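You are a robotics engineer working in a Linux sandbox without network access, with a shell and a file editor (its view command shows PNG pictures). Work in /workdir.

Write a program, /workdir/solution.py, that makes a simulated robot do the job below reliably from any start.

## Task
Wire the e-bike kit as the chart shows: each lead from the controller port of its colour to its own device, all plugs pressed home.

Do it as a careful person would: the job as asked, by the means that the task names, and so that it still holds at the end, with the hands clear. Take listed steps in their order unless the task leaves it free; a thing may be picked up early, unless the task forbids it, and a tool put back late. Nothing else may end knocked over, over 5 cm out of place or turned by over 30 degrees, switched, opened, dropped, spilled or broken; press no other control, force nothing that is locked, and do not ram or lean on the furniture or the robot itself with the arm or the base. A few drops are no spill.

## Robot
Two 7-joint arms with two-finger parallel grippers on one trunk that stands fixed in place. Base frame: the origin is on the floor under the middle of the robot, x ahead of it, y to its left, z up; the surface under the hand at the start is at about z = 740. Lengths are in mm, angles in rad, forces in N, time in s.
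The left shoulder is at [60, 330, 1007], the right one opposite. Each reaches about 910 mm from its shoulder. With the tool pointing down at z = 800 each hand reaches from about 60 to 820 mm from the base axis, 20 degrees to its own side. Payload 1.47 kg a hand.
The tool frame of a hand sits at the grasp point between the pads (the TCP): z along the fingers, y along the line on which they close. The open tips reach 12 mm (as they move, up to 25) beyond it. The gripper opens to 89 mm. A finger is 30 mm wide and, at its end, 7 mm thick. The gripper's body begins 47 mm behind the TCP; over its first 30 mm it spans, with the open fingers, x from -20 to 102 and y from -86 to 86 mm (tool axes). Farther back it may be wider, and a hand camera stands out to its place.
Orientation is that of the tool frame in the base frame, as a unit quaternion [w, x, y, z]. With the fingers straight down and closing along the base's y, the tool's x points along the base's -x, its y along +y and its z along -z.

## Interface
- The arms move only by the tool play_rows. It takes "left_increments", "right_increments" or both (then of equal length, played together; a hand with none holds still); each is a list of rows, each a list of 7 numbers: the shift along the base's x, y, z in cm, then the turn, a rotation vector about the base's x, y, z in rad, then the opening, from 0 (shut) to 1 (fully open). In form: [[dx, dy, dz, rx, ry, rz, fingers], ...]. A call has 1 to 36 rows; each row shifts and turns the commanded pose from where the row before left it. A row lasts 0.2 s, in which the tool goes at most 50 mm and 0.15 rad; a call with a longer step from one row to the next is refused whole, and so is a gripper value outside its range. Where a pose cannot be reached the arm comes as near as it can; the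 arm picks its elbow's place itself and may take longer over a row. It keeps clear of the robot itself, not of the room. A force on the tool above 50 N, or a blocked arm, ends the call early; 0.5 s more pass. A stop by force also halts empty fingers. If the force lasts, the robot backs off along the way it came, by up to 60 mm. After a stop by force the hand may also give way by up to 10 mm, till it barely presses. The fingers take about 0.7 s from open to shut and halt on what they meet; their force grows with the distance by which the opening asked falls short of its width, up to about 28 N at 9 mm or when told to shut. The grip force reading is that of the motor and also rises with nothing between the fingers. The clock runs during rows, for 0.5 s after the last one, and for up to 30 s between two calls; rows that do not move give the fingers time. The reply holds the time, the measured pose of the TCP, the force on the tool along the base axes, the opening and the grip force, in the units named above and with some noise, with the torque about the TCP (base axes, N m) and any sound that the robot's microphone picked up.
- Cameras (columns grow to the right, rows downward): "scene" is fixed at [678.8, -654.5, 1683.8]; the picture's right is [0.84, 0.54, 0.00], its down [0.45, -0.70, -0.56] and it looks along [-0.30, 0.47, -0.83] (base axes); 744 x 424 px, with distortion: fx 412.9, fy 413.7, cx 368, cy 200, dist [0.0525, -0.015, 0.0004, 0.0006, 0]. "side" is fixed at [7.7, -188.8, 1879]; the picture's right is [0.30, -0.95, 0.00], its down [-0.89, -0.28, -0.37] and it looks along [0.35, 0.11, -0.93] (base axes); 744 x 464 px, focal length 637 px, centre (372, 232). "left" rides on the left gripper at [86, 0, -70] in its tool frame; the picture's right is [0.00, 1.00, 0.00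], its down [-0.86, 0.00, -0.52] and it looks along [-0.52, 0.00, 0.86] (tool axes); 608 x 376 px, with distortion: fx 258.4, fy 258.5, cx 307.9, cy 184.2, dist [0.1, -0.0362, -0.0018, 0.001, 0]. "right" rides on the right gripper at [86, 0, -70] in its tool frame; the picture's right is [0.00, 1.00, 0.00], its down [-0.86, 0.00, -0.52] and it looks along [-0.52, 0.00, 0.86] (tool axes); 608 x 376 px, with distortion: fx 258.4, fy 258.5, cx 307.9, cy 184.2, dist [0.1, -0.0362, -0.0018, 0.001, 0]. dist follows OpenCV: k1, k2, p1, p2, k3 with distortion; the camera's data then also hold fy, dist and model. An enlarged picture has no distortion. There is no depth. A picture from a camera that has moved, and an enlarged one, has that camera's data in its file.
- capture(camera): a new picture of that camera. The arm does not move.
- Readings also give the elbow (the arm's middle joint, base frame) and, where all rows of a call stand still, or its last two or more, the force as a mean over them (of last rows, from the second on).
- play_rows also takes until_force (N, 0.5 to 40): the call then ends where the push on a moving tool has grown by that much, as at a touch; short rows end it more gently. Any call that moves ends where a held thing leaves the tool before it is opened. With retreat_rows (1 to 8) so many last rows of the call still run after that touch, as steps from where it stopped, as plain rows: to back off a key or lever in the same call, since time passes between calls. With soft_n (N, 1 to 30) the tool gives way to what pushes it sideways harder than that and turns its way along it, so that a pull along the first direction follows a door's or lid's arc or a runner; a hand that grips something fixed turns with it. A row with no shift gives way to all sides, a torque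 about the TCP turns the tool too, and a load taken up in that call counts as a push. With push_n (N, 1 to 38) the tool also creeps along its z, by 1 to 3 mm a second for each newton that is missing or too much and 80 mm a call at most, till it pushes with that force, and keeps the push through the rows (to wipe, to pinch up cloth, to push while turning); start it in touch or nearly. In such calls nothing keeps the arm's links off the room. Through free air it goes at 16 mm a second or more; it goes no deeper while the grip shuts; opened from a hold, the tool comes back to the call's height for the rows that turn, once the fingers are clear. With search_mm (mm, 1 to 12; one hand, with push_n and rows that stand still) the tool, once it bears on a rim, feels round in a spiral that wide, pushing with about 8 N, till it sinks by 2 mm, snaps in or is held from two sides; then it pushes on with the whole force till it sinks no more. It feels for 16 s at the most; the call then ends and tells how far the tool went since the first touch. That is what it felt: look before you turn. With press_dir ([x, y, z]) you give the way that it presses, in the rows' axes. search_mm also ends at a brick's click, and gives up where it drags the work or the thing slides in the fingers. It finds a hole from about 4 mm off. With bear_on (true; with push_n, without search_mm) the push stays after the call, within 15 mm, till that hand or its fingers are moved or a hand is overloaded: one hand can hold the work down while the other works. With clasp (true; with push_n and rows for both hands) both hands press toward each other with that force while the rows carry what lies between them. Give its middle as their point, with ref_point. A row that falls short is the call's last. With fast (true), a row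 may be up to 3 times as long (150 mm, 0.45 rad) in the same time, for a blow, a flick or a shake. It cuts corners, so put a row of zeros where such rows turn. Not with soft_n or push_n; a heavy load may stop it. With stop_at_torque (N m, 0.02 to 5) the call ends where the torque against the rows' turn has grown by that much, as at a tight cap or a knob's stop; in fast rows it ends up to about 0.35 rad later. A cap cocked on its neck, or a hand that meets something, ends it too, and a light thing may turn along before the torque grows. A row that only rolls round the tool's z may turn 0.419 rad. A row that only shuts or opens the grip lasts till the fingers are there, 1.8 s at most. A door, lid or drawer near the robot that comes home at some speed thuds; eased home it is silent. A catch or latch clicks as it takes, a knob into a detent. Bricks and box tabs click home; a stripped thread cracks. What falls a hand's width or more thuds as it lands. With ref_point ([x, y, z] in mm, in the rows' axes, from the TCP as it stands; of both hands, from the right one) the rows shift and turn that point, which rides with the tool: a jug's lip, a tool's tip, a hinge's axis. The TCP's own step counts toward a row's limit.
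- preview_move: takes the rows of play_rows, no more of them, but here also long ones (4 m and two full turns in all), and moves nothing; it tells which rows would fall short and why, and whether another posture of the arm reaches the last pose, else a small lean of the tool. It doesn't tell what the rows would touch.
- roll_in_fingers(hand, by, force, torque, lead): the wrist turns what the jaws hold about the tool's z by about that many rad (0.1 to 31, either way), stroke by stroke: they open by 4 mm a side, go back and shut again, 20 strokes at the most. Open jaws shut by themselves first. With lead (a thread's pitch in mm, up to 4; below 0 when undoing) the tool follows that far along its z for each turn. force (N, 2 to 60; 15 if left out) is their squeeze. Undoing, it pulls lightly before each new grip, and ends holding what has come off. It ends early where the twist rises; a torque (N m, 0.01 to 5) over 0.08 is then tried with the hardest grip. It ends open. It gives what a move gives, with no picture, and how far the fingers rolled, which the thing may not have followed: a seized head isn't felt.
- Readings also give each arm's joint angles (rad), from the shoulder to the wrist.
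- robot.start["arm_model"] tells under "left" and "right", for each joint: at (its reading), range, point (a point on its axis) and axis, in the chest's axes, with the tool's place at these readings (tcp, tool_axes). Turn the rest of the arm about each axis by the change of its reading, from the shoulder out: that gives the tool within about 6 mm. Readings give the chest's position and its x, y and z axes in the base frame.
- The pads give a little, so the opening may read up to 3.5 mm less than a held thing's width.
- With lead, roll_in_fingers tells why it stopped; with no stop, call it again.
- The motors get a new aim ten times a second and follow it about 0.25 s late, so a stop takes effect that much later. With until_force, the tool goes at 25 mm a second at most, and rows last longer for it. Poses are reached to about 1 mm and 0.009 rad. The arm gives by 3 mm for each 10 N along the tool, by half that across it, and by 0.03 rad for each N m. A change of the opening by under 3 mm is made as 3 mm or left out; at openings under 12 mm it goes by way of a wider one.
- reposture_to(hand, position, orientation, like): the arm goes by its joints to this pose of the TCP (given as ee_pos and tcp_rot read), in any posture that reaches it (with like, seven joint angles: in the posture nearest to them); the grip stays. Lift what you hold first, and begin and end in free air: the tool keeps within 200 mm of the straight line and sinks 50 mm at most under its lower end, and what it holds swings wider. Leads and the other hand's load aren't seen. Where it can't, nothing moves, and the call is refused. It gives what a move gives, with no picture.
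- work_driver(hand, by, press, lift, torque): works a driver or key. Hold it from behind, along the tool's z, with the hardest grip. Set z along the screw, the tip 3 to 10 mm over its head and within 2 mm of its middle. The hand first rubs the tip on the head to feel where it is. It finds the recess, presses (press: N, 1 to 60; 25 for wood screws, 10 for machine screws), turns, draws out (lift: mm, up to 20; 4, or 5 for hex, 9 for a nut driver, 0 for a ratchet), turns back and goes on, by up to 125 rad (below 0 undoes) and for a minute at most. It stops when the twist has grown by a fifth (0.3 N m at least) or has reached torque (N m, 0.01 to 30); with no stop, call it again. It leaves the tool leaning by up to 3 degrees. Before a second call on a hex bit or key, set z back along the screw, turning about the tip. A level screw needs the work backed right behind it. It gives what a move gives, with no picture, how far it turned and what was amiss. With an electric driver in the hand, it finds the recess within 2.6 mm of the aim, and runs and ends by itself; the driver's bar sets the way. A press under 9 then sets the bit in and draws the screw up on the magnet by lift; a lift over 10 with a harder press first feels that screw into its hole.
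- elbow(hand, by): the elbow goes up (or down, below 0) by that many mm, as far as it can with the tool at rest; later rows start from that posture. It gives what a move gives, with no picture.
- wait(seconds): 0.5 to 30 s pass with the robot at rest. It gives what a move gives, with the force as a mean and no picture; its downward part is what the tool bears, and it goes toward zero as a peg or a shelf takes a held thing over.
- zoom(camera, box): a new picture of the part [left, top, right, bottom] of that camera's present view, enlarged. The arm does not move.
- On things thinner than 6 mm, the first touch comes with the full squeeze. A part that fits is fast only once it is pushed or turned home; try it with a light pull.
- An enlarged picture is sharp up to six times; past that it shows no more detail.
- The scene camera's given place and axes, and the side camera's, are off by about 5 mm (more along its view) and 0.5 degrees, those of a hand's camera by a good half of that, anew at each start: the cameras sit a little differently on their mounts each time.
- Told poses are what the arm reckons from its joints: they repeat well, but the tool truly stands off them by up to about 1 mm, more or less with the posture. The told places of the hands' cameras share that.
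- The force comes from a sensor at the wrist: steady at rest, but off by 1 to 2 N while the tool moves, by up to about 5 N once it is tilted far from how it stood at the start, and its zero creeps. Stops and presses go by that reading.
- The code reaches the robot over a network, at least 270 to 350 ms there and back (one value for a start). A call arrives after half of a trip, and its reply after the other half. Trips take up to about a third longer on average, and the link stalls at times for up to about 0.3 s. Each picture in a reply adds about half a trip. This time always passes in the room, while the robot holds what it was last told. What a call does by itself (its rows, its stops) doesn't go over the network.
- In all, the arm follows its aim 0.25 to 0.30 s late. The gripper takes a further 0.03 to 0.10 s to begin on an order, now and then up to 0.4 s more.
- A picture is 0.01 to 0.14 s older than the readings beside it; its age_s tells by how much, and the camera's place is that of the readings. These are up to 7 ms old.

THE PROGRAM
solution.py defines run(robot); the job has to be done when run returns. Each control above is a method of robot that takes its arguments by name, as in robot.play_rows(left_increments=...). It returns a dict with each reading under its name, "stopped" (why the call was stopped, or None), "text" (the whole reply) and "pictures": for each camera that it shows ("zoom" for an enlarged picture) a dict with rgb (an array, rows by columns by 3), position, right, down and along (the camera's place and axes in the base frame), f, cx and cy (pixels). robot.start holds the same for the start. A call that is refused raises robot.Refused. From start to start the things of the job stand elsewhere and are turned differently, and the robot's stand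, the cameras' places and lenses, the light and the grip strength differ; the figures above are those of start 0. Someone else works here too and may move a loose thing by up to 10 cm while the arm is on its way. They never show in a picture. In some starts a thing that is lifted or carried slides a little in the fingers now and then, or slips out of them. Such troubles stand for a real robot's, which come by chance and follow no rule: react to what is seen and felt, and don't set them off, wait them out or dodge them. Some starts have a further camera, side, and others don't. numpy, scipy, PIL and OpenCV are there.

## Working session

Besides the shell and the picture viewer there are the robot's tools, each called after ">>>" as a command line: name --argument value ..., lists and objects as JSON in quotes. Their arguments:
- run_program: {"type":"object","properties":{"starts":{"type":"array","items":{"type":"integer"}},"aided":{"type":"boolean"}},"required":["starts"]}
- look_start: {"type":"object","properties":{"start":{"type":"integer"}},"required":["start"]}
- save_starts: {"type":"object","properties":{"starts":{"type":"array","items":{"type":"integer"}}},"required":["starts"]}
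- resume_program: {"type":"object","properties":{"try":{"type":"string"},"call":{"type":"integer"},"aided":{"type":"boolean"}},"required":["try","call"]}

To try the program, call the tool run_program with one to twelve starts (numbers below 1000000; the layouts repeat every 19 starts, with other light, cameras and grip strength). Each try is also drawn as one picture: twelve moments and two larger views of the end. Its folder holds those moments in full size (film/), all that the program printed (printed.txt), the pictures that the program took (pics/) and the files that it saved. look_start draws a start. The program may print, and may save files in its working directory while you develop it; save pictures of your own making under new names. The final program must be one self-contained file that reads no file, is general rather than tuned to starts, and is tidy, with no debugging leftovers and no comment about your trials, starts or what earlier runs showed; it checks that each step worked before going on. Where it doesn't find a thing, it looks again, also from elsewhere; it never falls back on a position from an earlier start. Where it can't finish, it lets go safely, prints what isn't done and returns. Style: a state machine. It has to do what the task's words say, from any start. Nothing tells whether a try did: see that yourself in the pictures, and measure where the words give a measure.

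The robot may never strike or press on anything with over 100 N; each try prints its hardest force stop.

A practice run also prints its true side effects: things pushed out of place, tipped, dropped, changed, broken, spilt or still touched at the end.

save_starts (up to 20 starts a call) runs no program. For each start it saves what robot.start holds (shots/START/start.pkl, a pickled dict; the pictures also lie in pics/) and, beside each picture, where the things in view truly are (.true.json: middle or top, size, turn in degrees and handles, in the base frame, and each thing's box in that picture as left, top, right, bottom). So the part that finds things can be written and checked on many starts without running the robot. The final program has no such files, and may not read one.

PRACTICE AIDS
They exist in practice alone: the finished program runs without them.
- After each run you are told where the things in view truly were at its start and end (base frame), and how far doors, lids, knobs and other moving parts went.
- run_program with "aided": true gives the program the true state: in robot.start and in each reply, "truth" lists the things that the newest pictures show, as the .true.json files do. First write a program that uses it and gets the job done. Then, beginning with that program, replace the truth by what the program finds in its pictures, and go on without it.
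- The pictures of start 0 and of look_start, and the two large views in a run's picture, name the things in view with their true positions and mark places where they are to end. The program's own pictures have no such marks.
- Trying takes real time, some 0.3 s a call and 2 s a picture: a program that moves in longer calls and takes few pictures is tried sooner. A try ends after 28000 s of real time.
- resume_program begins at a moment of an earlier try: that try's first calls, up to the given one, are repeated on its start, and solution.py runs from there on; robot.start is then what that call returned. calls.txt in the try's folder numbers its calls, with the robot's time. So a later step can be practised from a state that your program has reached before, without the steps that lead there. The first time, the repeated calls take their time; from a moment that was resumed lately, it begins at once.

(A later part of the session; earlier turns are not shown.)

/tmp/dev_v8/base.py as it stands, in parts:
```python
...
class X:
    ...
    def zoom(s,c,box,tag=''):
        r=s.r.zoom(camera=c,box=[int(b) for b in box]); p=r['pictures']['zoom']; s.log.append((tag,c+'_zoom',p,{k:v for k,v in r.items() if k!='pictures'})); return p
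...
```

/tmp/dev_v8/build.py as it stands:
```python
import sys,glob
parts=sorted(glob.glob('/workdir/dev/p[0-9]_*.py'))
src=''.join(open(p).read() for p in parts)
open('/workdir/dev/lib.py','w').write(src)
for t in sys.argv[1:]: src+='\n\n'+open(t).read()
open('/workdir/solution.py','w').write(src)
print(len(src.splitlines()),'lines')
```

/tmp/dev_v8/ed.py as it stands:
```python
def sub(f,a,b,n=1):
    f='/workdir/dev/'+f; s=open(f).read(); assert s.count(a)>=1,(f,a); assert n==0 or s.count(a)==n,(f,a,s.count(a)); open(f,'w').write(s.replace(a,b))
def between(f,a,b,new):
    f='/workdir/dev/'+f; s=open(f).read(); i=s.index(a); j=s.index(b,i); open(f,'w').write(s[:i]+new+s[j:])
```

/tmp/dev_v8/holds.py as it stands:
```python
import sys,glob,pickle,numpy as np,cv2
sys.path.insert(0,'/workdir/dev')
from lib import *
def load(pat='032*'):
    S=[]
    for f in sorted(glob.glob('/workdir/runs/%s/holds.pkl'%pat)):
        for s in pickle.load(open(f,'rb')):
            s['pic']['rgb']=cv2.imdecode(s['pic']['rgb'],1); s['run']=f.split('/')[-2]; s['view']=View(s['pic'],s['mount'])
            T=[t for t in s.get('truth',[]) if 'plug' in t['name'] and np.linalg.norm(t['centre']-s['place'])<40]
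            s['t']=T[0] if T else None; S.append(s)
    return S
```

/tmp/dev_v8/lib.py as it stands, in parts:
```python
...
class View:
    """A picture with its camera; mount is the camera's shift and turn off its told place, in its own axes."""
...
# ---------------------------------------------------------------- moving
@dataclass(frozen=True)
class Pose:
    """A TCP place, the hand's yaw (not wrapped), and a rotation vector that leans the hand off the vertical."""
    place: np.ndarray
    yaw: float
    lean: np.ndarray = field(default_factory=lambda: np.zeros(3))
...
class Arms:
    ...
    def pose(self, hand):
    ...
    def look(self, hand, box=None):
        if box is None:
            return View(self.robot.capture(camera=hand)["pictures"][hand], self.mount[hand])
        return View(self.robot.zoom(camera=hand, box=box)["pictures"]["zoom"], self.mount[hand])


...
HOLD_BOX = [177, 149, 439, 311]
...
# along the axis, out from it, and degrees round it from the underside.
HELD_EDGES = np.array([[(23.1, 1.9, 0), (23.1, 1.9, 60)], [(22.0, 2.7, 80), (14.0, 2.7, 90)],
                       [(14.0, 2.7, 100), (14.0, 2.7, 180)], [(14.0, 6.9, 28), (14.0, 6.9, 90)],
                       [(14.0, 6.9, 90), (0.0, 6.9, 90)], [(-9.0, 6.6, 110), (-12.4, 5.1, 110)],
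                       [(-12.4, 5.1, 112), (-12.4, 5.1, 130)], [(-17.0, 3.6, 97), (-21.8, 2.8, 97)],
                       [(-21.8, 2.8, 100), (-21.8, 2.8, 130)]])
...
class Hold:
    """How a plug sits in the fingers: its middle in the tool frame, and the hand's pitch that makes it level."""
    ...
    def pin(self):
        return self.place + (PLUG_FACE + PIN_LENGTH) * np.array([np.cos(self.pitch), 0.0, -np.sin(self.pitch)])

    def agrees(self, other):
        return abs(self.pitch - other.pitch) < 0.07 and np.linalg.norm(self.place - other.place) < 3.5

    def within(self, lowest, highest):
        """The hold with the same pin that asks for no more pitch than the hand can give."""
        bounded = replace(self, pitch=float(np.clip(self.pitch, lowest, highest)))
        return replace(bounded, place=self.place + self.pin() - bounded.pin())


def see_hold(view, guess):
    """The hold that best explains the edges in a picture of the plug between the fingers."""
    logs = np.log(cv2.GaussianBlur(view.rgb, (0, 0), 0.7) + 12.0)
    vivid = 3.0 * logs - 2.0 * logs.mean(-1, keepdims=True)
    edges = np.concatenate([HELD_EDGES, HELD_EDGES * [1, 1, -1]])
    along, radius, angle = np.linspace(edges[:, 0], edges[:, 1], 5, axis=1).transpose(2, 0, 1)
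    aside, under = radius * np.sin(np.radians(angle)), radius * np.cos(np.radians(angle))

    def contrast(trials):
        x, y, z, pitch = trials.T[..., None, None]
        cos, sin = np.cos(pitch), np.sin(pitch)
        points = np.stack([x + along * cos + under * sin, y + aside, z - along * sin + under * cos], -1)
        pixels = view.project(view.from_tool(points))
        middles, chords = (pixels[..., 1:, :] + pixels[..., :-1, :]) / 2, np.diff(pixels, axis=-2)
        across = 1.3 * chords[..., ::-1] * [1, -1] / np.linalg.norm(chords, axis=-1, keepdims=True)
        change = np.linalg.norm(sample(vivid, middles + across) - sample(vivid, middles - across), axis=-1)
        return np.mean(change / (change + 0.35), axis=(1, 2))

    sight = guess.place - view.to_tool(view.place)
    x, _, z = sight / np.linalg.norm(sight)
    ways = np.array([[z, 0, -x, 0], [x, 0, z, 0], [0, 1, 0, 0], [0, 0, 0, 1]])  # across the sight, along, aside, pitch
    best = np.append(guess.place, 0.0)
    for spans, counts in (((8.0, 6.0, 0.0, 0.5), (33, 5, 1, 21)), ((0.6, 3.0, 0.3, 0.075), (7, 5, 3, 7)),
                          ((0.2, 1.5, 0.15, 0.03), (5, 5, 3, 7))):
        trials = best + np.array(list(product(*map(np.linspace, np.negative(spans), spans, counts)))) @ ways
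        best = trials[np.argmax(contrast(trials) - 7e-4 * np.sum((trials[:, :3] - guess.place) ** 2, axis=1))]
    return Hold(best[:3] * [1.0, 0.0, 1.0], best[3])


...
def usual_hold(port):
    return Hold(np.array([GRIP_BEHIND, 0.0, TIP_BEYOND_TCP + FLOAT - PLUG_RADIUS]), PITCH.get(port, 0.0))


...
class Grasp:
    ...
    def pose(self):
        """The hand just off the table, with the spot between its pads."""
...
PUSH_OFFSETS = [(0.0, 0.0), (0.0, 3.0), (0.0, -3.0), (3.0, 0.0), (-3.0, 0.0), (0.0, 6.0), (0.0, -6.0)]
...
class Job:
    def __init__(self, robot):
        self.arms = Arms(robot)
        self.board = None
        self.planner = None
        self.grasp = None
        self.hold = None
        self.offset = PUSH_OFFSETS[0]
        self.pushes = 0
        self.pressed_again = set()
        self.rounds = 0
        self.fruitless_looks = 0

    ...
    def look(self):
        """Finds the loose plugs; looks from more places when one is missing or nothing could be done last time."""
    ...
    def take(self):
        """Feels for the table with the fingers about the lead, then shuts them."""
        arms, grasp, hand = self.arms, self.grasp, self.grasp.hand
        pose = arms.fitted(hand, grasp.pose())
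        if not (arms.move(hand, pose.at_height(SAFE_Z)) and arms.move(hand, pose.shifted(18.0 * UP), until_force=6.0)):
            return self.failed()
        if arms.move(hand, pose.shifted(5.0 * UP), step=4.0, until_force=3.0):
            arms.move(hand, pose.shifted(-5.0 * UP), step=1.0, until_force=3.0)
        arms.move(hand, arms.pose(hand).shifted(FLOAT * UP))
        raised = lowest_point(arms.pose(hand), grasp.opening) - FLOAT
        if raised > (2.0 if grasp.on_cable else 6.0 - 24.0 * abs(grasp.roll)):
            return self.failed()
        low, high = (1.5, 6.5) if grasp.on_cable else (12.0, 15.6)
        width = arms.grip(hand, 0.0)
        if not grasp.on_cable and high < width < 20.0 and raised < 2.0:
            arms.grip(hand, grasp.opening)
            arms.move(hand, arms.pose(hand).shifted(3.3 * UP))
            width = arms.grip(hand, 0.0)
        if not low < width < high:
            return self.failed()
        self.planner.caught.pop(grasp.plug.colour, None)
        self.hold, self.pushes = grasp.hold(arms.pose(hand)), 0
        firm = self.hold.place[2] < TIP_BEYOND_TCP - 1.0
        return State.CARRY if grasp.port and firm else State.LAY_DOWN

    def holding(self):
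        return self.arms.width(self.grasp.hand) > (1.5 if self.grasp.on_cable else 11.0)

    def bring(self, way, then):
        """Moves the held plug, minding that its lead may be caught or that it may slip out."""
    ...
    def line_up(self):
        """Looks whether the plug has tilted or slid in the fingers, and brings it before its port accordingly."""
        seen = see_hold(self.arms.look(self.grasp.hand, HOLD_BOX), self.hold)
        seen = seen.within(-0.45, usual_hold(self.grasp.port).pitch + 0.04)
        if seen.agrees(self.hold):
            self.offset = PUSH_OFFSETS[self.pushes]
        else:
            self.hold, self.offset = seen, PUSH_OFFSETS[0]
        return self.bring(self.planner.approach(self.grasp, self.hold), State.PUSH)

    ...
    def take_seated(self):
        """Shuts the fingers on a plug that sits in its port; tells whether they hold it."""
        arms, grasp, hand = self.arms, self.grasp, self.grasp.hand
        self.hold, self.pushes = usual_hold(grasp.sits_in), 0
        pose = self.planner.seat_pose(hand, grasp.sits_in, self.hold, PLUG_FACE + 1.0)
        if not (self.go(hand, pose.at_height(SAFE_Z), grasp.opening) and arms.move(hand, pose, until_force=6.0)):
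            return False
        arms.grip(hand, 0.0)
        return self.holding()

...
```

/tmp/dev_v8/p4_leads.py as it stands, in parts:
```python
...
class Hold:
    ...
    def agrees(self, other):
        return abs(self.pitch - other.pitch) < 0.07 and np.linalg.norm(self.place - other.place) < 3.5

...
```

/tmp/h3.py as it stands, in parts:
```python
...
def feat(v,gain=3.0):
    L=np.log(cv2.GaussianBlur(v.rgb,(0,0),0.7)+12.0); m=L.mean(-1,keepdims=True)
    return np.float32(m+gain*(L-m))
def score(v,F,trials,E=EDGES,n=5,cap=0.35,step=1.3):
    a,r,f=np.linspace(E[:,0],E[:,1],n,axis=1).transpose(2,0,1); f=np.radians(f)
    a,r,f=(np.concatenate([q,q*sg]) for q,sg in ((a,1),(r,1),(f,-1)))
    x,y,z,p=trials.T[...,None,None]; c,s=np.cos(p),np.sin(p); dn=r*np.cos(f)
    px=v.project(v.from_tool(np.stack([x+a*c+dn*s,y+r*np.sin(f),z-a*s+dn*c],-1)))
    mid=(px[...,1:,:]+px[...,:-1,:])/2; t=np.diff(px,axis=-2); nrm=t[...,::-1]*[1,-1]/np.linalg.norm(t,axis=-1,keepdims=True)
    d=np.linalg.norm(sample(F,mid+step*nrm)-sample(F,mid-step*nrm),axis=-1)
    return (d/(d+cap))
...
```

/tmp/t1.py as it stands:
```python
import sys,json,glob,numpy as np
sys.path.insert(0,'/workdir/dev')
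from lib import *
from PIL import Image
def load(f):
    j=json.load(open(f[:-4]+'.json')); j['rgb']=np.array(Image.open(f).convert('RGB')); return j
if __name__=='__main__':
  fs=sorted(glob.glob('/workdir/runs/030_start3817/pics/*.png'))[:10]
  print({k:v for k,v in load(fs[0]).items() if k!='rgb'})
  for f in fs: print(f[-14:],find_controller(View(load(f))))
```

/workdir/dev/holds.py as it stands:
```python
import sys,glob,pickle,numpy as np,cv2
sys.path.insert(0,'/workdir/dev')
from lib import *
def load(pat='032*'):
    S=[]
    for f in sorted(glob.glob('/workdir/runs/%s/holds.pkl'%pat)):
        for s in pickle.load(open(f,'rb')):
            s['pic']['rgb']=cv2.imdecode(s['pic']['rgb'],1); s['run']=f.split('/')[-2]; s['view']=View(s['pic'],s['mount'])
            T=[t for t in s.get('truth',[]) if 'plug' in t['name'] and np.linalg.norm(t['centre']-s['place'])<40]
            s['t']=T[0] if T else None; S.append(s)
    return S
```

```bash
cd /workdir/dev; python3 - <<'E'
from ed import *
f='p6_job.py'
sub(f,'''        if not grasp.on_cable and high < width < 20.0 and raised < 2.0:
''','''        if not grasp.on_cable and 14.7 < width < 20.0 and raised < 2.0:  # a cable is pinched beside the plug
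''')
sub(f,'''        self.hold = None
''','''        self.hold = self.first_hold = None
''')
sub(f,'''        self.hold, self.pushes = grasp.hold(arms.pose(hand)), 0
''','''        self.has_taken(grasp.hold(arms.pose(hand)))
''')
sub(f,'''self.hold, self.pushes = usual_hold(grasp.sits_in), 0''','''self.has_taken(usual_hold(grasp.sits_in))''')
sub(f,'''    def holding(self):''','''    def has_taken(self, hold):
        self.hold, self.first_hold, self.pushes = hold, hold, 0

    def holding(self):''')
between(f,'        seen = see_hold(','        return self.bring(self.planner.approach','''        seen = see_hold(self.arms.look(self.grasp.hand, HOLD_BOX), self.first_hold)
        seen = seen.within(-0.45, self.first_hold.pitch + 0.04)
        hold = self.first_hold if seen.agrees(self.first_hold) else seen
        self.hold, self.offset = hold, PUSH_OFFSETS[self.pushes if hold.agrees(self.hold) else 0]
''')
f='p4_leads.py'
sub(f,'''    edges = np.concatenate([HELD_EDGES, HELD_EDGES * [1, 1, -1]])
    along, radius, angle = np.linspace(edges[:, 0], edges[:, 1], 5, axis=1).transpose(2, 0, 1)
''','''    edges = np.stack([HELD_EDGES, HELD_EDGES * [1, 1, -1]])
    along, radius, angle = np.linspace(edges[:, :, 0], edges[:, :, 1], 5).T.swapaxes(1, 2)
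''')
sub(f,'trials.T[..., None, None]','trials.T[..., None, None, None]')
sub(f,'''        return np.mean(change / (change + 0.35), axis=(1, 2))''','''        change = change.min(1) if SYM==1 else np.sqrt(change.prod(1)) if SYM==2 else change.reshape(len(change),-1,4)
        return np.mean(change / (change + 0.35), axis=(1, 2))''')
sub(f,'((8.0, 6.0, 0.0, 0.5), (33, 5, 1, 21))','((8.0, 6.0, YS[0], 0.5), (33, 5, YS[1], 21))')
E
cd ..; python3 dev/build.py; cat > /tmp/h10.py <<'E'
import sys,time; sys.path.insert(0,'/workdir/dev'); sys.path.insert(0,'/tmp')
import holds,t1,lib,pickle,glob
from lib import *
S=holds.load()
run='034_start3806'; M=pickle.load(open('/workdir/runs/%s/snap.pkl'%run,'rb'))['mount']
v=View(t1.load('/workdir/runs/%s/pics/112_zoom.png'%run),M['left'])
for sym,ys in((0,(0,1)),(0,(.4,3)),(1,(0,1)),(1,(.4,3)),(2,(0,1)),(2,(.4,3))):
  lib.SYM=sym; lib.YS=ys; print(sym,ys,see_hold(v,Hold(np.array([5.9,0,20.2]),-.08)))
  for off in ([0,0,0],[5,0,0],[-5,0,0]):
    R=[]; t=time.time()
    for s in S:
        if s['t'] and s['t']['tilt']==95: continue
        h=Hold(s['held']*[1,0,1],s['pitch']); r=see_hold(s['view'],Hold(h.place+off,0.)); e=r.pin()-h.pin(); p=s['pitch']
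        R.append([np.degrees(r.pitch-p),e@[np.cos(p),0,-np.sin(p)],-e@[np.sin(p),0,np.cos(p)],np.linalg.norm(r.place-h.place)])
    R=np.array(R); print('  ',off,'mean',R.mean(0).round(2),'sd',R.std(0).round(2),'max',abs(R).max(0).round(1),round((time.time()-t)/101,2))
E
python3 /tmp/h10.py
```

```text
1601 lines
0 (0, 1) Hold(place=array([ 9.52331623, -0.        , 16.40070589]), pitch=np.float64(0.07000000000000009))
   [0, 0, 0] mean [-0.64  0.44 -0.61  1.06] sd [0.74 0.74 0.89 0.64] max [3.7 2.7 3.3 2.8] 0.09
   [5, 0, 0] mean [0.23 1.19 0.55 1.51] sd [1.41 0.9  1.23 0.96] max [9.4 3.7 8.6 6.2] 0.08
   [-5, 0, 0] mean [-1.42 -0.28 -1.63  1.42] sd [0.67 0.76 0.87 0.64] max [3.4 2.3 3.8 3.1] 0.08
0 (0.4, 3) Hold(place=array([ 9.01622182, -0.        , 16.95312113]), pitch=np.float64(0.06500000000000004))
   [0, 0, 0] mean [-0.64  0.44 -0.61  1.05] sd [0.73 0.74 0.88 0.64] max [3.7 2.7 3.3 2.8] 0.19
   [5, 0, 0] mean [0.23 1.19 0.55 1.51] sd [1.41 0.9  1.23 0.96] max [9.4 3.7 8.6 6.2] 0.18
   [-5, 0, 0] mean [-1.42 -0.28 -1.63  1.42] sd [0.67 0.76 0.87 0.64] max [3.4 2.3 3.8 3.1] 0.18
1 (0, 1) Hold(place=array([10.03041064, -0.        , 15.84829065]), pitch=np.float64(0.075))
   [0, 0, 0] mean [-0.71  0.47 -0.6   1.06] sd [0.93 0.78 0.97 0.67] max [4.6 3.2 3.6 3.4] 0.08
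   [5, 0, 0] mean [0.02 1.13 0.37 1.47] sd [1.35 0.92 1.25 0.94] max [9.4 4.  8.6 6.2] 0.08
   [-5, 0, 0] mean [-1.29 -0.11 -1.43  1.31] sd [0.98 0.78 1.04 0.66] max [6.3 2.3 5.4 3.1] 0.08
1 (0.4, 3) Hold(place=array([ 9.01622182, -0.        , 16.95312113]), pitch=np.float64(0.07000000000000009))
   [0, 0, 0] mean [-0.7   0.47 -0.59  1.05] sd [0.91 0.78 0.95 0.66] max [4.6 3.2 3.6 3.4] 0.18
   [5, 0, 0] mean [0.01 1.13 0.36 1.47] sd [1.35 0.92 1.26 0.94] max [9.4 4.  8.6 6.2] 0.18
   [-5, 0, 0] mean [-1.29 -0.11 -1.43  1.31] sd [0.98 0.78 1.04 0.66] max [6.3 2.3 5.4 3.1] 0.19
2 (0, 1) Hold(place=array([ 9.52331623, -0.        , 16.40070589]), pitch=np.float64(0.07000000000000009))
   [0, 0, 0] mean [-0.63  0.45 -0.61  1.06] sd [0.77 0.75 0.9  0.65] max [3.4 2.7 3.2 2.8] 0.08
   [5, 0, 0] mean [0.23 1.18 0.55 1.48] sd [1.43 0.89 1.22 0.96] max [9.4 3.7 8.6 6.2] 0.08
   [-5, 0, 0] mean [-1.42 -0.28 -1.63  1.41] sd [0.68 0.77 0.9  0.69] max [3.4 2.3 4.8 3.8] 0.08
2 (0.4, 3) Hold(place=array([ 9.01622182, -0.        , 16.95312113]), pitch=np.float64(0.06500000000000004))
   [0, 0, 0] mean [-0.63  0.45 -0.61  1.06] sd [0.77 0.75 0.9  0.65] max [3.4 2.7 3.2 2.8] 0.18
   [5, 0, 0] mean [0.23 1.18 0.56 1.48] sd [1.43 0.89 1.21 0.96] max [9.4 3.7 8.6 6.2] 0.17
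   [-5, 0, 0] mean [-1.42 -0.28 -1.63  1.41] sd [0.68 0.77 0.9  0.69] max [3.4 2.3 4.8 3.8] 0.18
```

```bash
cd /workdir; cat > /tmp/h11.py <<'E'
import sys,time; sys.path.insert(0,'/workdir/dev'); sys.path.insert(0,'/tmp')
import holds,t1,lib,pickle,glob
from lib import *
S=holds.load(); E0=HELD_EDGES.copy()
run='034_start3806'; M=pickle.load(open('/workdir/runs/%s/snap.pkl'%run,'rb'))['mount']
v=View(t1.load('/workdir/runs/%s/pics/112_zoom.png'%run),M['left'])
near=[[(14,6.9,110),(14,6.9,175)]]; tip=[[(23.1,1.9,100),(23.1,1.9,180)]]
for name,E,sym,ys in(('near',np.vstack([E0,near]),0,(0,1)),('near',np.vstack([E0,near]),0,(.4,3)),('near',np.vstack([E0,near]),2,(.4,3)),('near+tip',np.vstack([E0,near,tip]),0,(.4,3)),('near2',np.vstack([E0,near,near]),0,(.4,3))):
  lib.SYM=sym; lib.YS=ys; lib.HELD_EDGES=E; print(name,sym,ys,see_hold(v,Hold(np.array([5.9,0,20.2]),-.08)))
  for off in ([0,0,0],[5,0,0],[-5,0,0]):
    R=[]; t=time.time()
    for s in S:
        if s['t'] and s['t']['tilt']==95: continue
        h=Hold(s['held']*[1,0,1],s['pitch']); r=see_hold(s['view'],Hold(h.place+off,0.)); e=r.pin()-h.pin(); p=s['pitch']
        R.append([np.degrees(r.pitch-p),e@[np.cos(p),0,-np.sin(p)],-e@[np.sin(p),0,np.cos(p)],np.linalg.norm(r.place-h.place)])
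    R=np.array(R); print('  ',off,'mean',R.mean(0).round(2),'sd',R.std(0).round(2),'max',abs(R).max(0).round(1),round((time.time()-t)/101,2))
E
python3 /tmp/h11.py
```

```text
near 0 (0, 1) Hold(place=array([ 5.98214852, -0.        , 21.29331595]), pitch=np.float64(-0.11499999999999996))
   [0, 0, 0] mean [-1.41 -0.04 -1.41  1.32] sd [0.74 0.86 0.93 0.59] max [3.2 2.7 3.9 3. ] 0.1
   [5, 0, 0] mean [-0.49  0.93 -0.1   1.41] sd [1.39 1.09 1.43 1.05] max [9.4 3.7 8.6 6.2] 0.1
   [-5, 0, 0] mean [-1.92 -0.7  -2.21  1.85] sd [0.68 0.9  0.88 0.76] max [3.8 3.3 5.6 4.4] 0.12
near 0 (0.4, 3) Hold(place=array([ 5.54870947, -0.        , 21.91334378]), pitch=np.float64(-0.10999999999999997))
   [0, 0, 0] mean [-1.4  -0.03 -1.41  1.32] sd [0.73 0.85 0.93 0.59] max [3.2 2.7 3.9 3. ] 0.24
   [5, 0, 0] mean [-0.5   0.93 -0.1   1.41] sd [1.39 1.09 1.43 1.05] max [9.4 3.7 8.6 6.2] 0.22
   [-5, 0, 0] mean [-1.92 -0.7  -2.21  1.85] sd [0.67 0.91 0.88 0.77] max [3.8 3.3 5.6 4.4] 0.21
near 2 (0.4, 3) Hold(place=array([ 5.54870947, -0.        , 21.91334378]), pitch=np.float64(-0.10999999999999997))
   [0, 0, 0] mean [-1.37 -0.01 -1.36  1.29] sd [0.75 0.87 0.94 0.64] max [3.2 2.7 3.9 3. ] 0.21
   [5, 0, 0] mean [-0.48  0.92 -0.11  1.44] sd [1.44 1.13 1.46 1.05] max [9.9 4.  8.8 6.2] 0.21
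   [-5, 0, 0] mean [-1.93 -0.73 -2.24  1.88] sd [0.69 0.93 0.92 0.8 ] max [3.8 3.3 5.7 4.5] 0.25
near+tip 0 (0.4, 3) Hold(place=array([ 5.54870947, -0.        , 21.91334378]), pitch=np.float64(-0.10999999999999997))
   [0, 0, 0] mean [-1.62 -0.16 -1.54  1.28] sd [0.67 0.85 0.67 0.5 ] max [3.8 2.2 2.8 2.3] 0.29
   [5, 0, 0] mean [-1.02  0.58 -0.64  1.1 ] sd [0.77 0.93 0.83 0.71] max [2.9 3.5 2.8 3.7] 0.29
   [-5, 0, 0] mean [-2.04 -0.68 -2.2   1.77] sd [0.61 0.92 0.66 0.64] max [4.1 3.3 3.9 3.5] 0.29
near2 0 (0.4, 3) Hold(place=array([ 5.54870947, -0.        , 21.91334378]), pitch=np.float64(-0.10999999999999997))
   [0, 0, 0] mean [-1.62 -0.24 -1.67  1.47] sd [0.73 0.95 0.88 0.61] max [3.8 2.7 4.1 3. ] 0.28
   [5, 0, 0] mean [-0.72  0.75 -0.36  1.46] sd [1.59 1.22 1.66 1.12] max [11.1  4.3 10.5  7.7] 0.28
   [-5, 0, 0] mean [-2.01 -0.81 -2.34  2.  ] sd [0.7  0.97 0.89 0.74] max [4.1 3.3 5.7 4.5] 0.29
```

```bash
cd /workdir; cat > /tmp/h12.py <<'E'
import sys; sys.path.insert(0,'/tmp')
from h3 import *
import lib
def E(q):
    tip,rt,tn,rp,rf,an,rn,rb,r1,a2,r2,r3,tail,r4,ab=q
    return np.array([[(tip,rt,0),(tip,rt,70)],[(tip,tn,100),(tip,tn,180)],[(22,rp,85),(15,rp,85)],[(ab,rp,100),(ab,rp,180)],[(14,rf,28),(14,rf,85)],[(an,rn,110),(an,rn,175)],[(12,rb,90),(0,rb,90)],
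      [(-9,r1,110),(a2,r2,110)],[(a2,r2,112),(a2,r2,130)],[(-17,r3,97),(tail,r4,97)],[(tail,r4,100),(tail,r4,130)]],float)
q=np.array([23.1,1.9,1.9,2.7,6.9,14,6.6,6.9,6.6,-12.4,5.1,3.6,-21.8,2.8,14]); R=np.load('/tmp/R2.npy')
D=[]
for s,r in zip(S,R):
    if abs(r[0])>4: continue
    v=s['view']; h=s['held']*[1,0,1]; p=s['pitch']; ax=np.array([np.cos(p),0,-np.sin(p)]); up=-np.array([np.sin(p),0,np.cos(p)])
    T=np.array([[*(h+0.2*up+t*ax+[0,r[2],0]),p] for t in np.arange(-2,3.6,.2)]); D.append((v,feat(v),T))
def tot(q,by=False):
    out=[]
    for v,F,T in D:
        sc=score(v,F,T,E(q)); out.append(sc[np.argmax(sc.mean((1,2)))].mean(-1))
    out=np.mean(out,0); return (out[:11]+out[11:])/2 if by else out.mean()
b=tot(q); print(b,tot(q,1).round(2))
for st in (.2,.1):
    for i in range(len(q)):
        if i in(5,14): continue
        for sg in(1,-1):
            while True:
                t=q.copy(); t[i]+=sg*st; x=tot(t)
                if x>b: b,q=x,t
                else: break
    print(st,round(b,4),q.round(2))
print(tot(q,1).round(2)); lib.HELD_EDGES=E(q); lib.SYM=0; lib.YS=(0,1); print(E(q).round(1).tolist())
for off in ([0,0,0],[5,0,0],[-5,0,0]):
    R=[]; t=time.time()
    for s in S:
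        if s['t'] and s['t']['tilt']==95: continue
        h=Hold(s['held']*[1,0,1],s['pitch']); r=see_hold(s['view'],Hold(h.place+off,0.)); e=r.pin()-h.pin(); p=s['pitch']
        R.append([np.degrees(r.pitch-p),e@[np.cos(p),0,-np.sin(p)],-e@[np.sin(p),0,np.cos(p)],np.linalg.norm(r.place-h.place)])
    R=np.array(R); print('  ',off,'mean',R.mean(0).round(2),'sd',R.std(0).round(2),'max',abs(R).max(0).round(1),round((time.time()-t)/101,2))
import t1,pickle
run='034_start3806'; M=pickle.load(open('/workdir/runs/%s/snap.pkl'%run,'rb'))['mount']
for n in (112,129,144): print(see_hold(View(t1.load('/workdir/runs/%s/pics/%d_zoom.png'%(run,n)),M['left']),Hold(np.array([5.9,0,20.2]),-.08)))
E
python3 /tmp/h12.py
```

```text
0.62204015 [0.38 0.38 0.6  0.65 0.73 0.39 0.73 0.75 0.74 0.73 0.75]
0.2 0.6377 [ 23.1   1.7   1.5   2.7   6.7  14.    6.4   7.1   6.8 -12.4   5.1   3.6
 -21.8   2.8  14. ]
0.1 0.6396 [ 23.1   1.8   1.4   2.6   6.7  14.    6.4   7.1   6.7 -12.3   5.2   3.6
 -21.9   2.8  14. ]
[0.39 0.49 0.59 0.66 0.76 0.41 0.75 0.76 0.75 0.73 0.76]
[[[23.1, 1.8, 0.0], [23.1, 1.8, 70.0]], [[23.1, 1.4, 100.0], [23.1, 1.4, 180.0]], [[22.0, 2.6, 85.0], [15.0, 2.6, 85.0]], [[14.0, 2.6, 100.0], [14.0, 2.6, 180.0]], [[14.0, 6.7, 28.0], [14.0, 6.7, 85.0]], [[14.0, 6.4, 110.0], [14.0, 6.4, 175.0]], [[12.0, 7.1, 90.0], [0.0, 7.1, 90.0]], [[-9.0, 6.7, 110.0], [-12.3, 5.2, 110.0]], [[-12.3, 5.2, 112.0], [-12.3, 5.2, 130.0]], [[-17.0, 3.6, 97.0], [-21.9, 2.8, 97.0]], [[-21.9, 2.8, 100.0], [-21.9, 2.8, 130.0]]]
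   [0, 0, 0] mean [-0.09  0.89 -0.01  1.18] sd [0.69 0.76 0.76 0.67] max [2.3 3.1 2.4 3.2] 0.12
   [5, 0, 0] mean [0.3  1.35 0.59 1.57] sd [0.71 0.88 0.7  0.87] max [2.1 3.9 2.1 4.1] 0.11
   [-5, 0, 0] mean [-0.65  0.29 -0.85  1.09] sd [0.66 0.7  0.87 0.58] max [2.4 2.1 3.5 3.1] 0.11
Hold(place=array([10.10406601, -0.        , 15.91590324]), pitch=np.float64(0.0800000000000001))
Hold(place=array([ 6.98784419,  0.        , 19.1627821 ]), pitch=np.float64(-0.10499999999999997))
Hold(place=array([ 6.40709441,  0.        , 19.64758476]), pitch=np.float64(-0.11499999999999996))
```

```bash
cd /workdir/dev; python3 - <<'E'
from ed import *
f='p4_leads.py'
between(f,'HELD_EDGES = ','\n\n\n@dataclass(frozen=True)\nclass Hold','''HELD_EDGES = np.array([[(23.1, 1.8, 0), (23.1, 1.8, 70)], [(23.1, 1.4, 100), (23.1, 1.4, 180)],
                       [(22.0, 2.6, 85), (15.0, 2.6, 85)], [(14.0, 2.6, 100), (14.0, 2.6, 180)],
                       [(14.0, 6.7, 28), (14.0, 6.7, 85)], [(14.0, 6.4, 110), (14.0, 6.4, 175)],
                       [(12.0, 7.1, 90), (0.0, 7.1, 90)], [(-9.0, 6.7, 110), (-12.3, 5.2, 110)],
                       [(-12.3, 5.2, 112), (-12.3, 5.2, 130)], [(-17.0, 3.6, 97), (-21.9, 2.8, 97)],
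                       [(-21.9, 2.8, 100), (-21.9, 2.8, 130)]])''')
sub(f,'''    edges = np.stack([HELD_EDGES, HELD_EDGES * [1, 1, -1]])
    along, radius, angle = np.linspace(edges[:, :, 0], edges[:, :, 1], 5).T.swapaxes(1, 2)
''','''    edges = np.concatenate([HELD_EDGES, HELD_EDGES * [1, 1, -1]])
    along, radius, angle = np.linspace(edges[:, 0], edges[:, 1], 5).T
''')
sub(f,'trials.T[..., None, None, None]','trials.T[..., None, None]')
sub(f,'''        change = change.min(1) if SYM==1 else np.sqrt(change.prod(1)) if SYM==2 else change.reshape(len(change),-1,4)
''','')
sub(f,'((8.0, 6.0, YS[0], 0.5), (33, 5, YS[1], 21))','((8.0, 6.0, 0.4, 0.5), (33, 5, 3, 21))')
E
cd ..; python3 dev/build.py; cat > /tmp/h13.py <<'E'
import sys,time,re; sys.path.insert(0,'/workdir/dev'); sys.path.insert(0,'/tmp')
import holds,t1,lib,pickle,glob
from lib import *
run='034_start3806'; M=pickle.load(open('/workdir/runs/%s/snap.pkl'%run,'rb'))['mount']
for n in (112,129,144): print(see_hold(View(t1.load('/workdir/runs/%s/pics/%d_zoom.png'%(run,n)),M['left']),Hold(np.array([5.9,0,20.2]),-.08)))
R=[]
for d in sorted(glob.glob('/workdir/runs/034*')):
    M=pickle.load(open(d+'/snap.pkl','rb'))['mount']; fs=[f for f in sorted(glob.glob(d+'/pics/*zoom.png'),key=lambda f:int(f.split('/')[-1].split('_')[0])) if abs(t1.load(f)['f']-600)<30]; k=0
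    for l in open(d+'/trace.txt'):
        if 'GRASP' in l: hand=l.split()[1]; p=float(re.search('pitch=(\S+)',l).group(1))
        if l.startswith('   held'): h=np.array([float(x) for x in l.split('[')[1].strip(']\n').split()])
        if 'SEEN' in l:
            g=Hold(h,p); r=see_hold(View(t1.load(fs[k]),M[hand]),g); k+=1; e=r.pin()-g.pin(); R.append([np.degrees(r.pitch-p),*(r.place-h)[[0,2]],-e[2]])
            if not r.agrees(g) or abs(e[2])>1.8: print(d[-4:],np.round(R[-1],1),r.agrees(g),l.strip())
R=np.array(R); print(np.percentile(R,[5,25,50,75,95],axis=0).round(2))
E
python3 /tmp/h13.py 2>&1 | grep -v Warn; awk 'length>120' dev/lib.py
```

```text
1601 lines
  if 'GRASP' in l: hand=l.split()[1]; p=float(re.search('pitch=(\S+)',l).group(1))
Hold(place=array([ 6.56289829, -0.        , 20.80851329]), pitch=np.float64(-0.07499999999999998))
Hold(place=array([ 6.98784419,  0.        , 19.1627821 ]), pitch=np.float64(-0.10499999999999997))
Hold(place=array([ 6.40709441,  0.        , 19.64758476]), pitch=np.float64(-0.11499999999999996))
3803 [-7.4 -2.1 -2.  -1. ] False SEEN green dp -8.0 d [-2.7  0.  -1.5] CHANGED pitch -0.14 offset (0.0, 0.0)
3804 [-6.6 -2.  -1.7 -0.9] False SEEN yellow dp -6.6 d [-2.   0.  -1.8] CHANGED pitch -0.11 offset (0.0, 0.0)
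3813 [ 8.6 -0.4 -0.3  3.8] False SEEN green dp 8.6 d [ 0.  0. -1.] same offset (0.0, 0.0)
3813 [10.   0.5 -1.6  5.6] False SEEN green dp 9.7 d [-0.  0. -1.] CHANGED pitch 0.04 offset (0.0, 0.0)
3814 [-11.5   1.8  -1.4  -3.1] False SEEN yellow dp -12.3 d [ 1.3  0.  -0.9] CHANGED pitch -0.21 offset (0.0, 0.0)
[[-2.01 -0.17 -0.96 -1.02]
 [ 0.    0.27 -0.07 -0.62]
 [ 0.    0.65  0.22 -0.25]
 [ 0.57  1.09  0.61  0.09]
 [ 1.2   1.89  1.01  0.9 ]]
```

```bash
cd /workdir/dev; python3 - <<'E'
from ed import *
sub('p4_leads.py','''        return abs(self.pitch - other.pitch) < 0.07 and np.linalg.norm(self.place - other.place) < 3.5''','''        along, _, down = abs(self.pin() - other.pin())
        return abs(self.pitch - other.pitch) < 0.06 and along < 4.0 and down < 2.2''')
E
sed -n '/seeing a held plug/,$p' p4_leads.py; cd ..; python3 dev/build.py dev/t_trace.py; rm -rf /tmp/dev_v8; cp -r dev /tmp/dev_v8
```

```text
# ---------------------------------------------------------------- seeing a held plug
HOLD_BOX = [177, 149, 439, 311]
# Edges on one side of a held plug as its hand's camera sees them, each from one point to another:
# along the axis, out from it, and degrees round it from the underside.
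HELD_EDGES = np.array([[(23.1, 1.8, 0), (23.1, 1.8, 70)], [(23.1, 1.4, 100), (23.1, 1.4, 180)],
                       [(22.0, 2.6, 85), (15.0, 2.6, 85)], [(14.0, 2.6, 100), (14.0, 2.6, 180)],
                       [(14.0, 6.7, 28), (14.0, 6.7, 85)], [(14.0, 6.4, 110), (14.0, 6.4, 175)],
                       [(12.0, 7.1, 90), (0.0, 7.1, 90)], [(-9.0, 6.7, 110), (-12.3, 5.2, 110)],
                       [(-12.3, 5.2, 112), (-12.3, 5.2, 130)], [(-17.0, 3.6, 97), (-21.9, 2.8, 97)],
                       [(-21.9, 2.8, 100), (-21.9, 2.8, 130)]])


@dataclass(frozen=True)
class Hold:
    """How a plug sits in the fingers: its middle in the tool frame, and the hand's pitch that makes it level."""
    place: np.ndarray
    pitch: float

    def pin(self):
        return self.place + (PLUG_FACE + PIN_LENGTH) * np.array([np.cos(self.pitch), 0.0, -np.sin(self.pitch)])

    def agrees(self, other):
        along, _, down = abs(self.pin() - other.pin())
        return abs(self.pitch - other.pitch) < 0.06 and along < 4.0 and down < 2.2

    def within(self, lowest, highest):
        """The hold with the same pin that asks for no more pitch than the hand can give."""
        bounded = replace(self, pitch=float(np.clip(self.pitch, lowest, highest)))
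        return replace(bounded, place=self.place + self.pin() - bounded.pin())


def see_hold(view, guess):
    """The hold that best explains the edges in a picture of the plug between the fingers."""
    logs = np.log(cv2.GaussianBlur(view.rgb, (0, 0), 0.7) + 12.0)
    vivid = 3.0 * logs - 2.0 * logs.mean(-1, keepdims=True)
    edges = np.concatenate([HELD_EDGES, HELD_EDGES * [1, 1, -1]])
    along, radius, angle = np.linspace(edges[:, 0], edges[:, 1], 5).T
    aside, under = radius * np.sin(np.radians(angle)), radius * np.cos(np.radians(angle))

    def contrast(trials):
        x, y, z, pitch = trials.T[..., None, None]
        cos, sin = np.cos(pitch), np.sin(pitch)
        points = np.stack([x + along * cos + under * sin, y + aside, z - along * sin + under * cos], -1)
        pixels = view.project(view.from_tool(points))
        middles, chords = (pixels[..., 1:, :] + pixels[..., :-1, :]) / 2, np.diff(pixels, axis=-2)
        across = 1.3 * chords[..., ::-1] * [1, -1] / np.linalg.norm(chords, axis=-1, keepdims=True)
        change = np.linalg.norm(sample(vivid, middles + across) - sample(vivid, middles - across), axis=-1)
        return np.mean(change / (change + 0.35), axis=(1, 2))

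    sight = guess.place - view.to_tool(view.place)
    x, _, z = sight / np.linalg.norm(sight)
    ways = np.array([[z, 0, -x, 0], [x, 0, z, 0], [0, 1, 0, 0], [0, 0, 0, 1]])  # across the sight, along, aside, pitch
    best = np.append(guess.place, 0.0)
    for spans, counts in (((8.0, 6.0, 0.4, 0.5), (33, 5, 3, 21)), ((0.6, 3.0, 0.3, 0.075), (7, 5, 3, 7)),
                          ((0.2, 1.5, 0.15, 0.03), (5, 5, 3, 7))):
        trials = best + np.array(list(product(*map(np.linspace, np.negative(spans), spans, counts)))) @ ways
        best = trials[np.argmax(contrast(trials) - 7e-4 * np.sum((trials[:, :3] - guess.place) ** 2, axis=1))]
    return Hold(best[:3] * [1.0, 0.0, 1.0], best[3])
1681 lines
```

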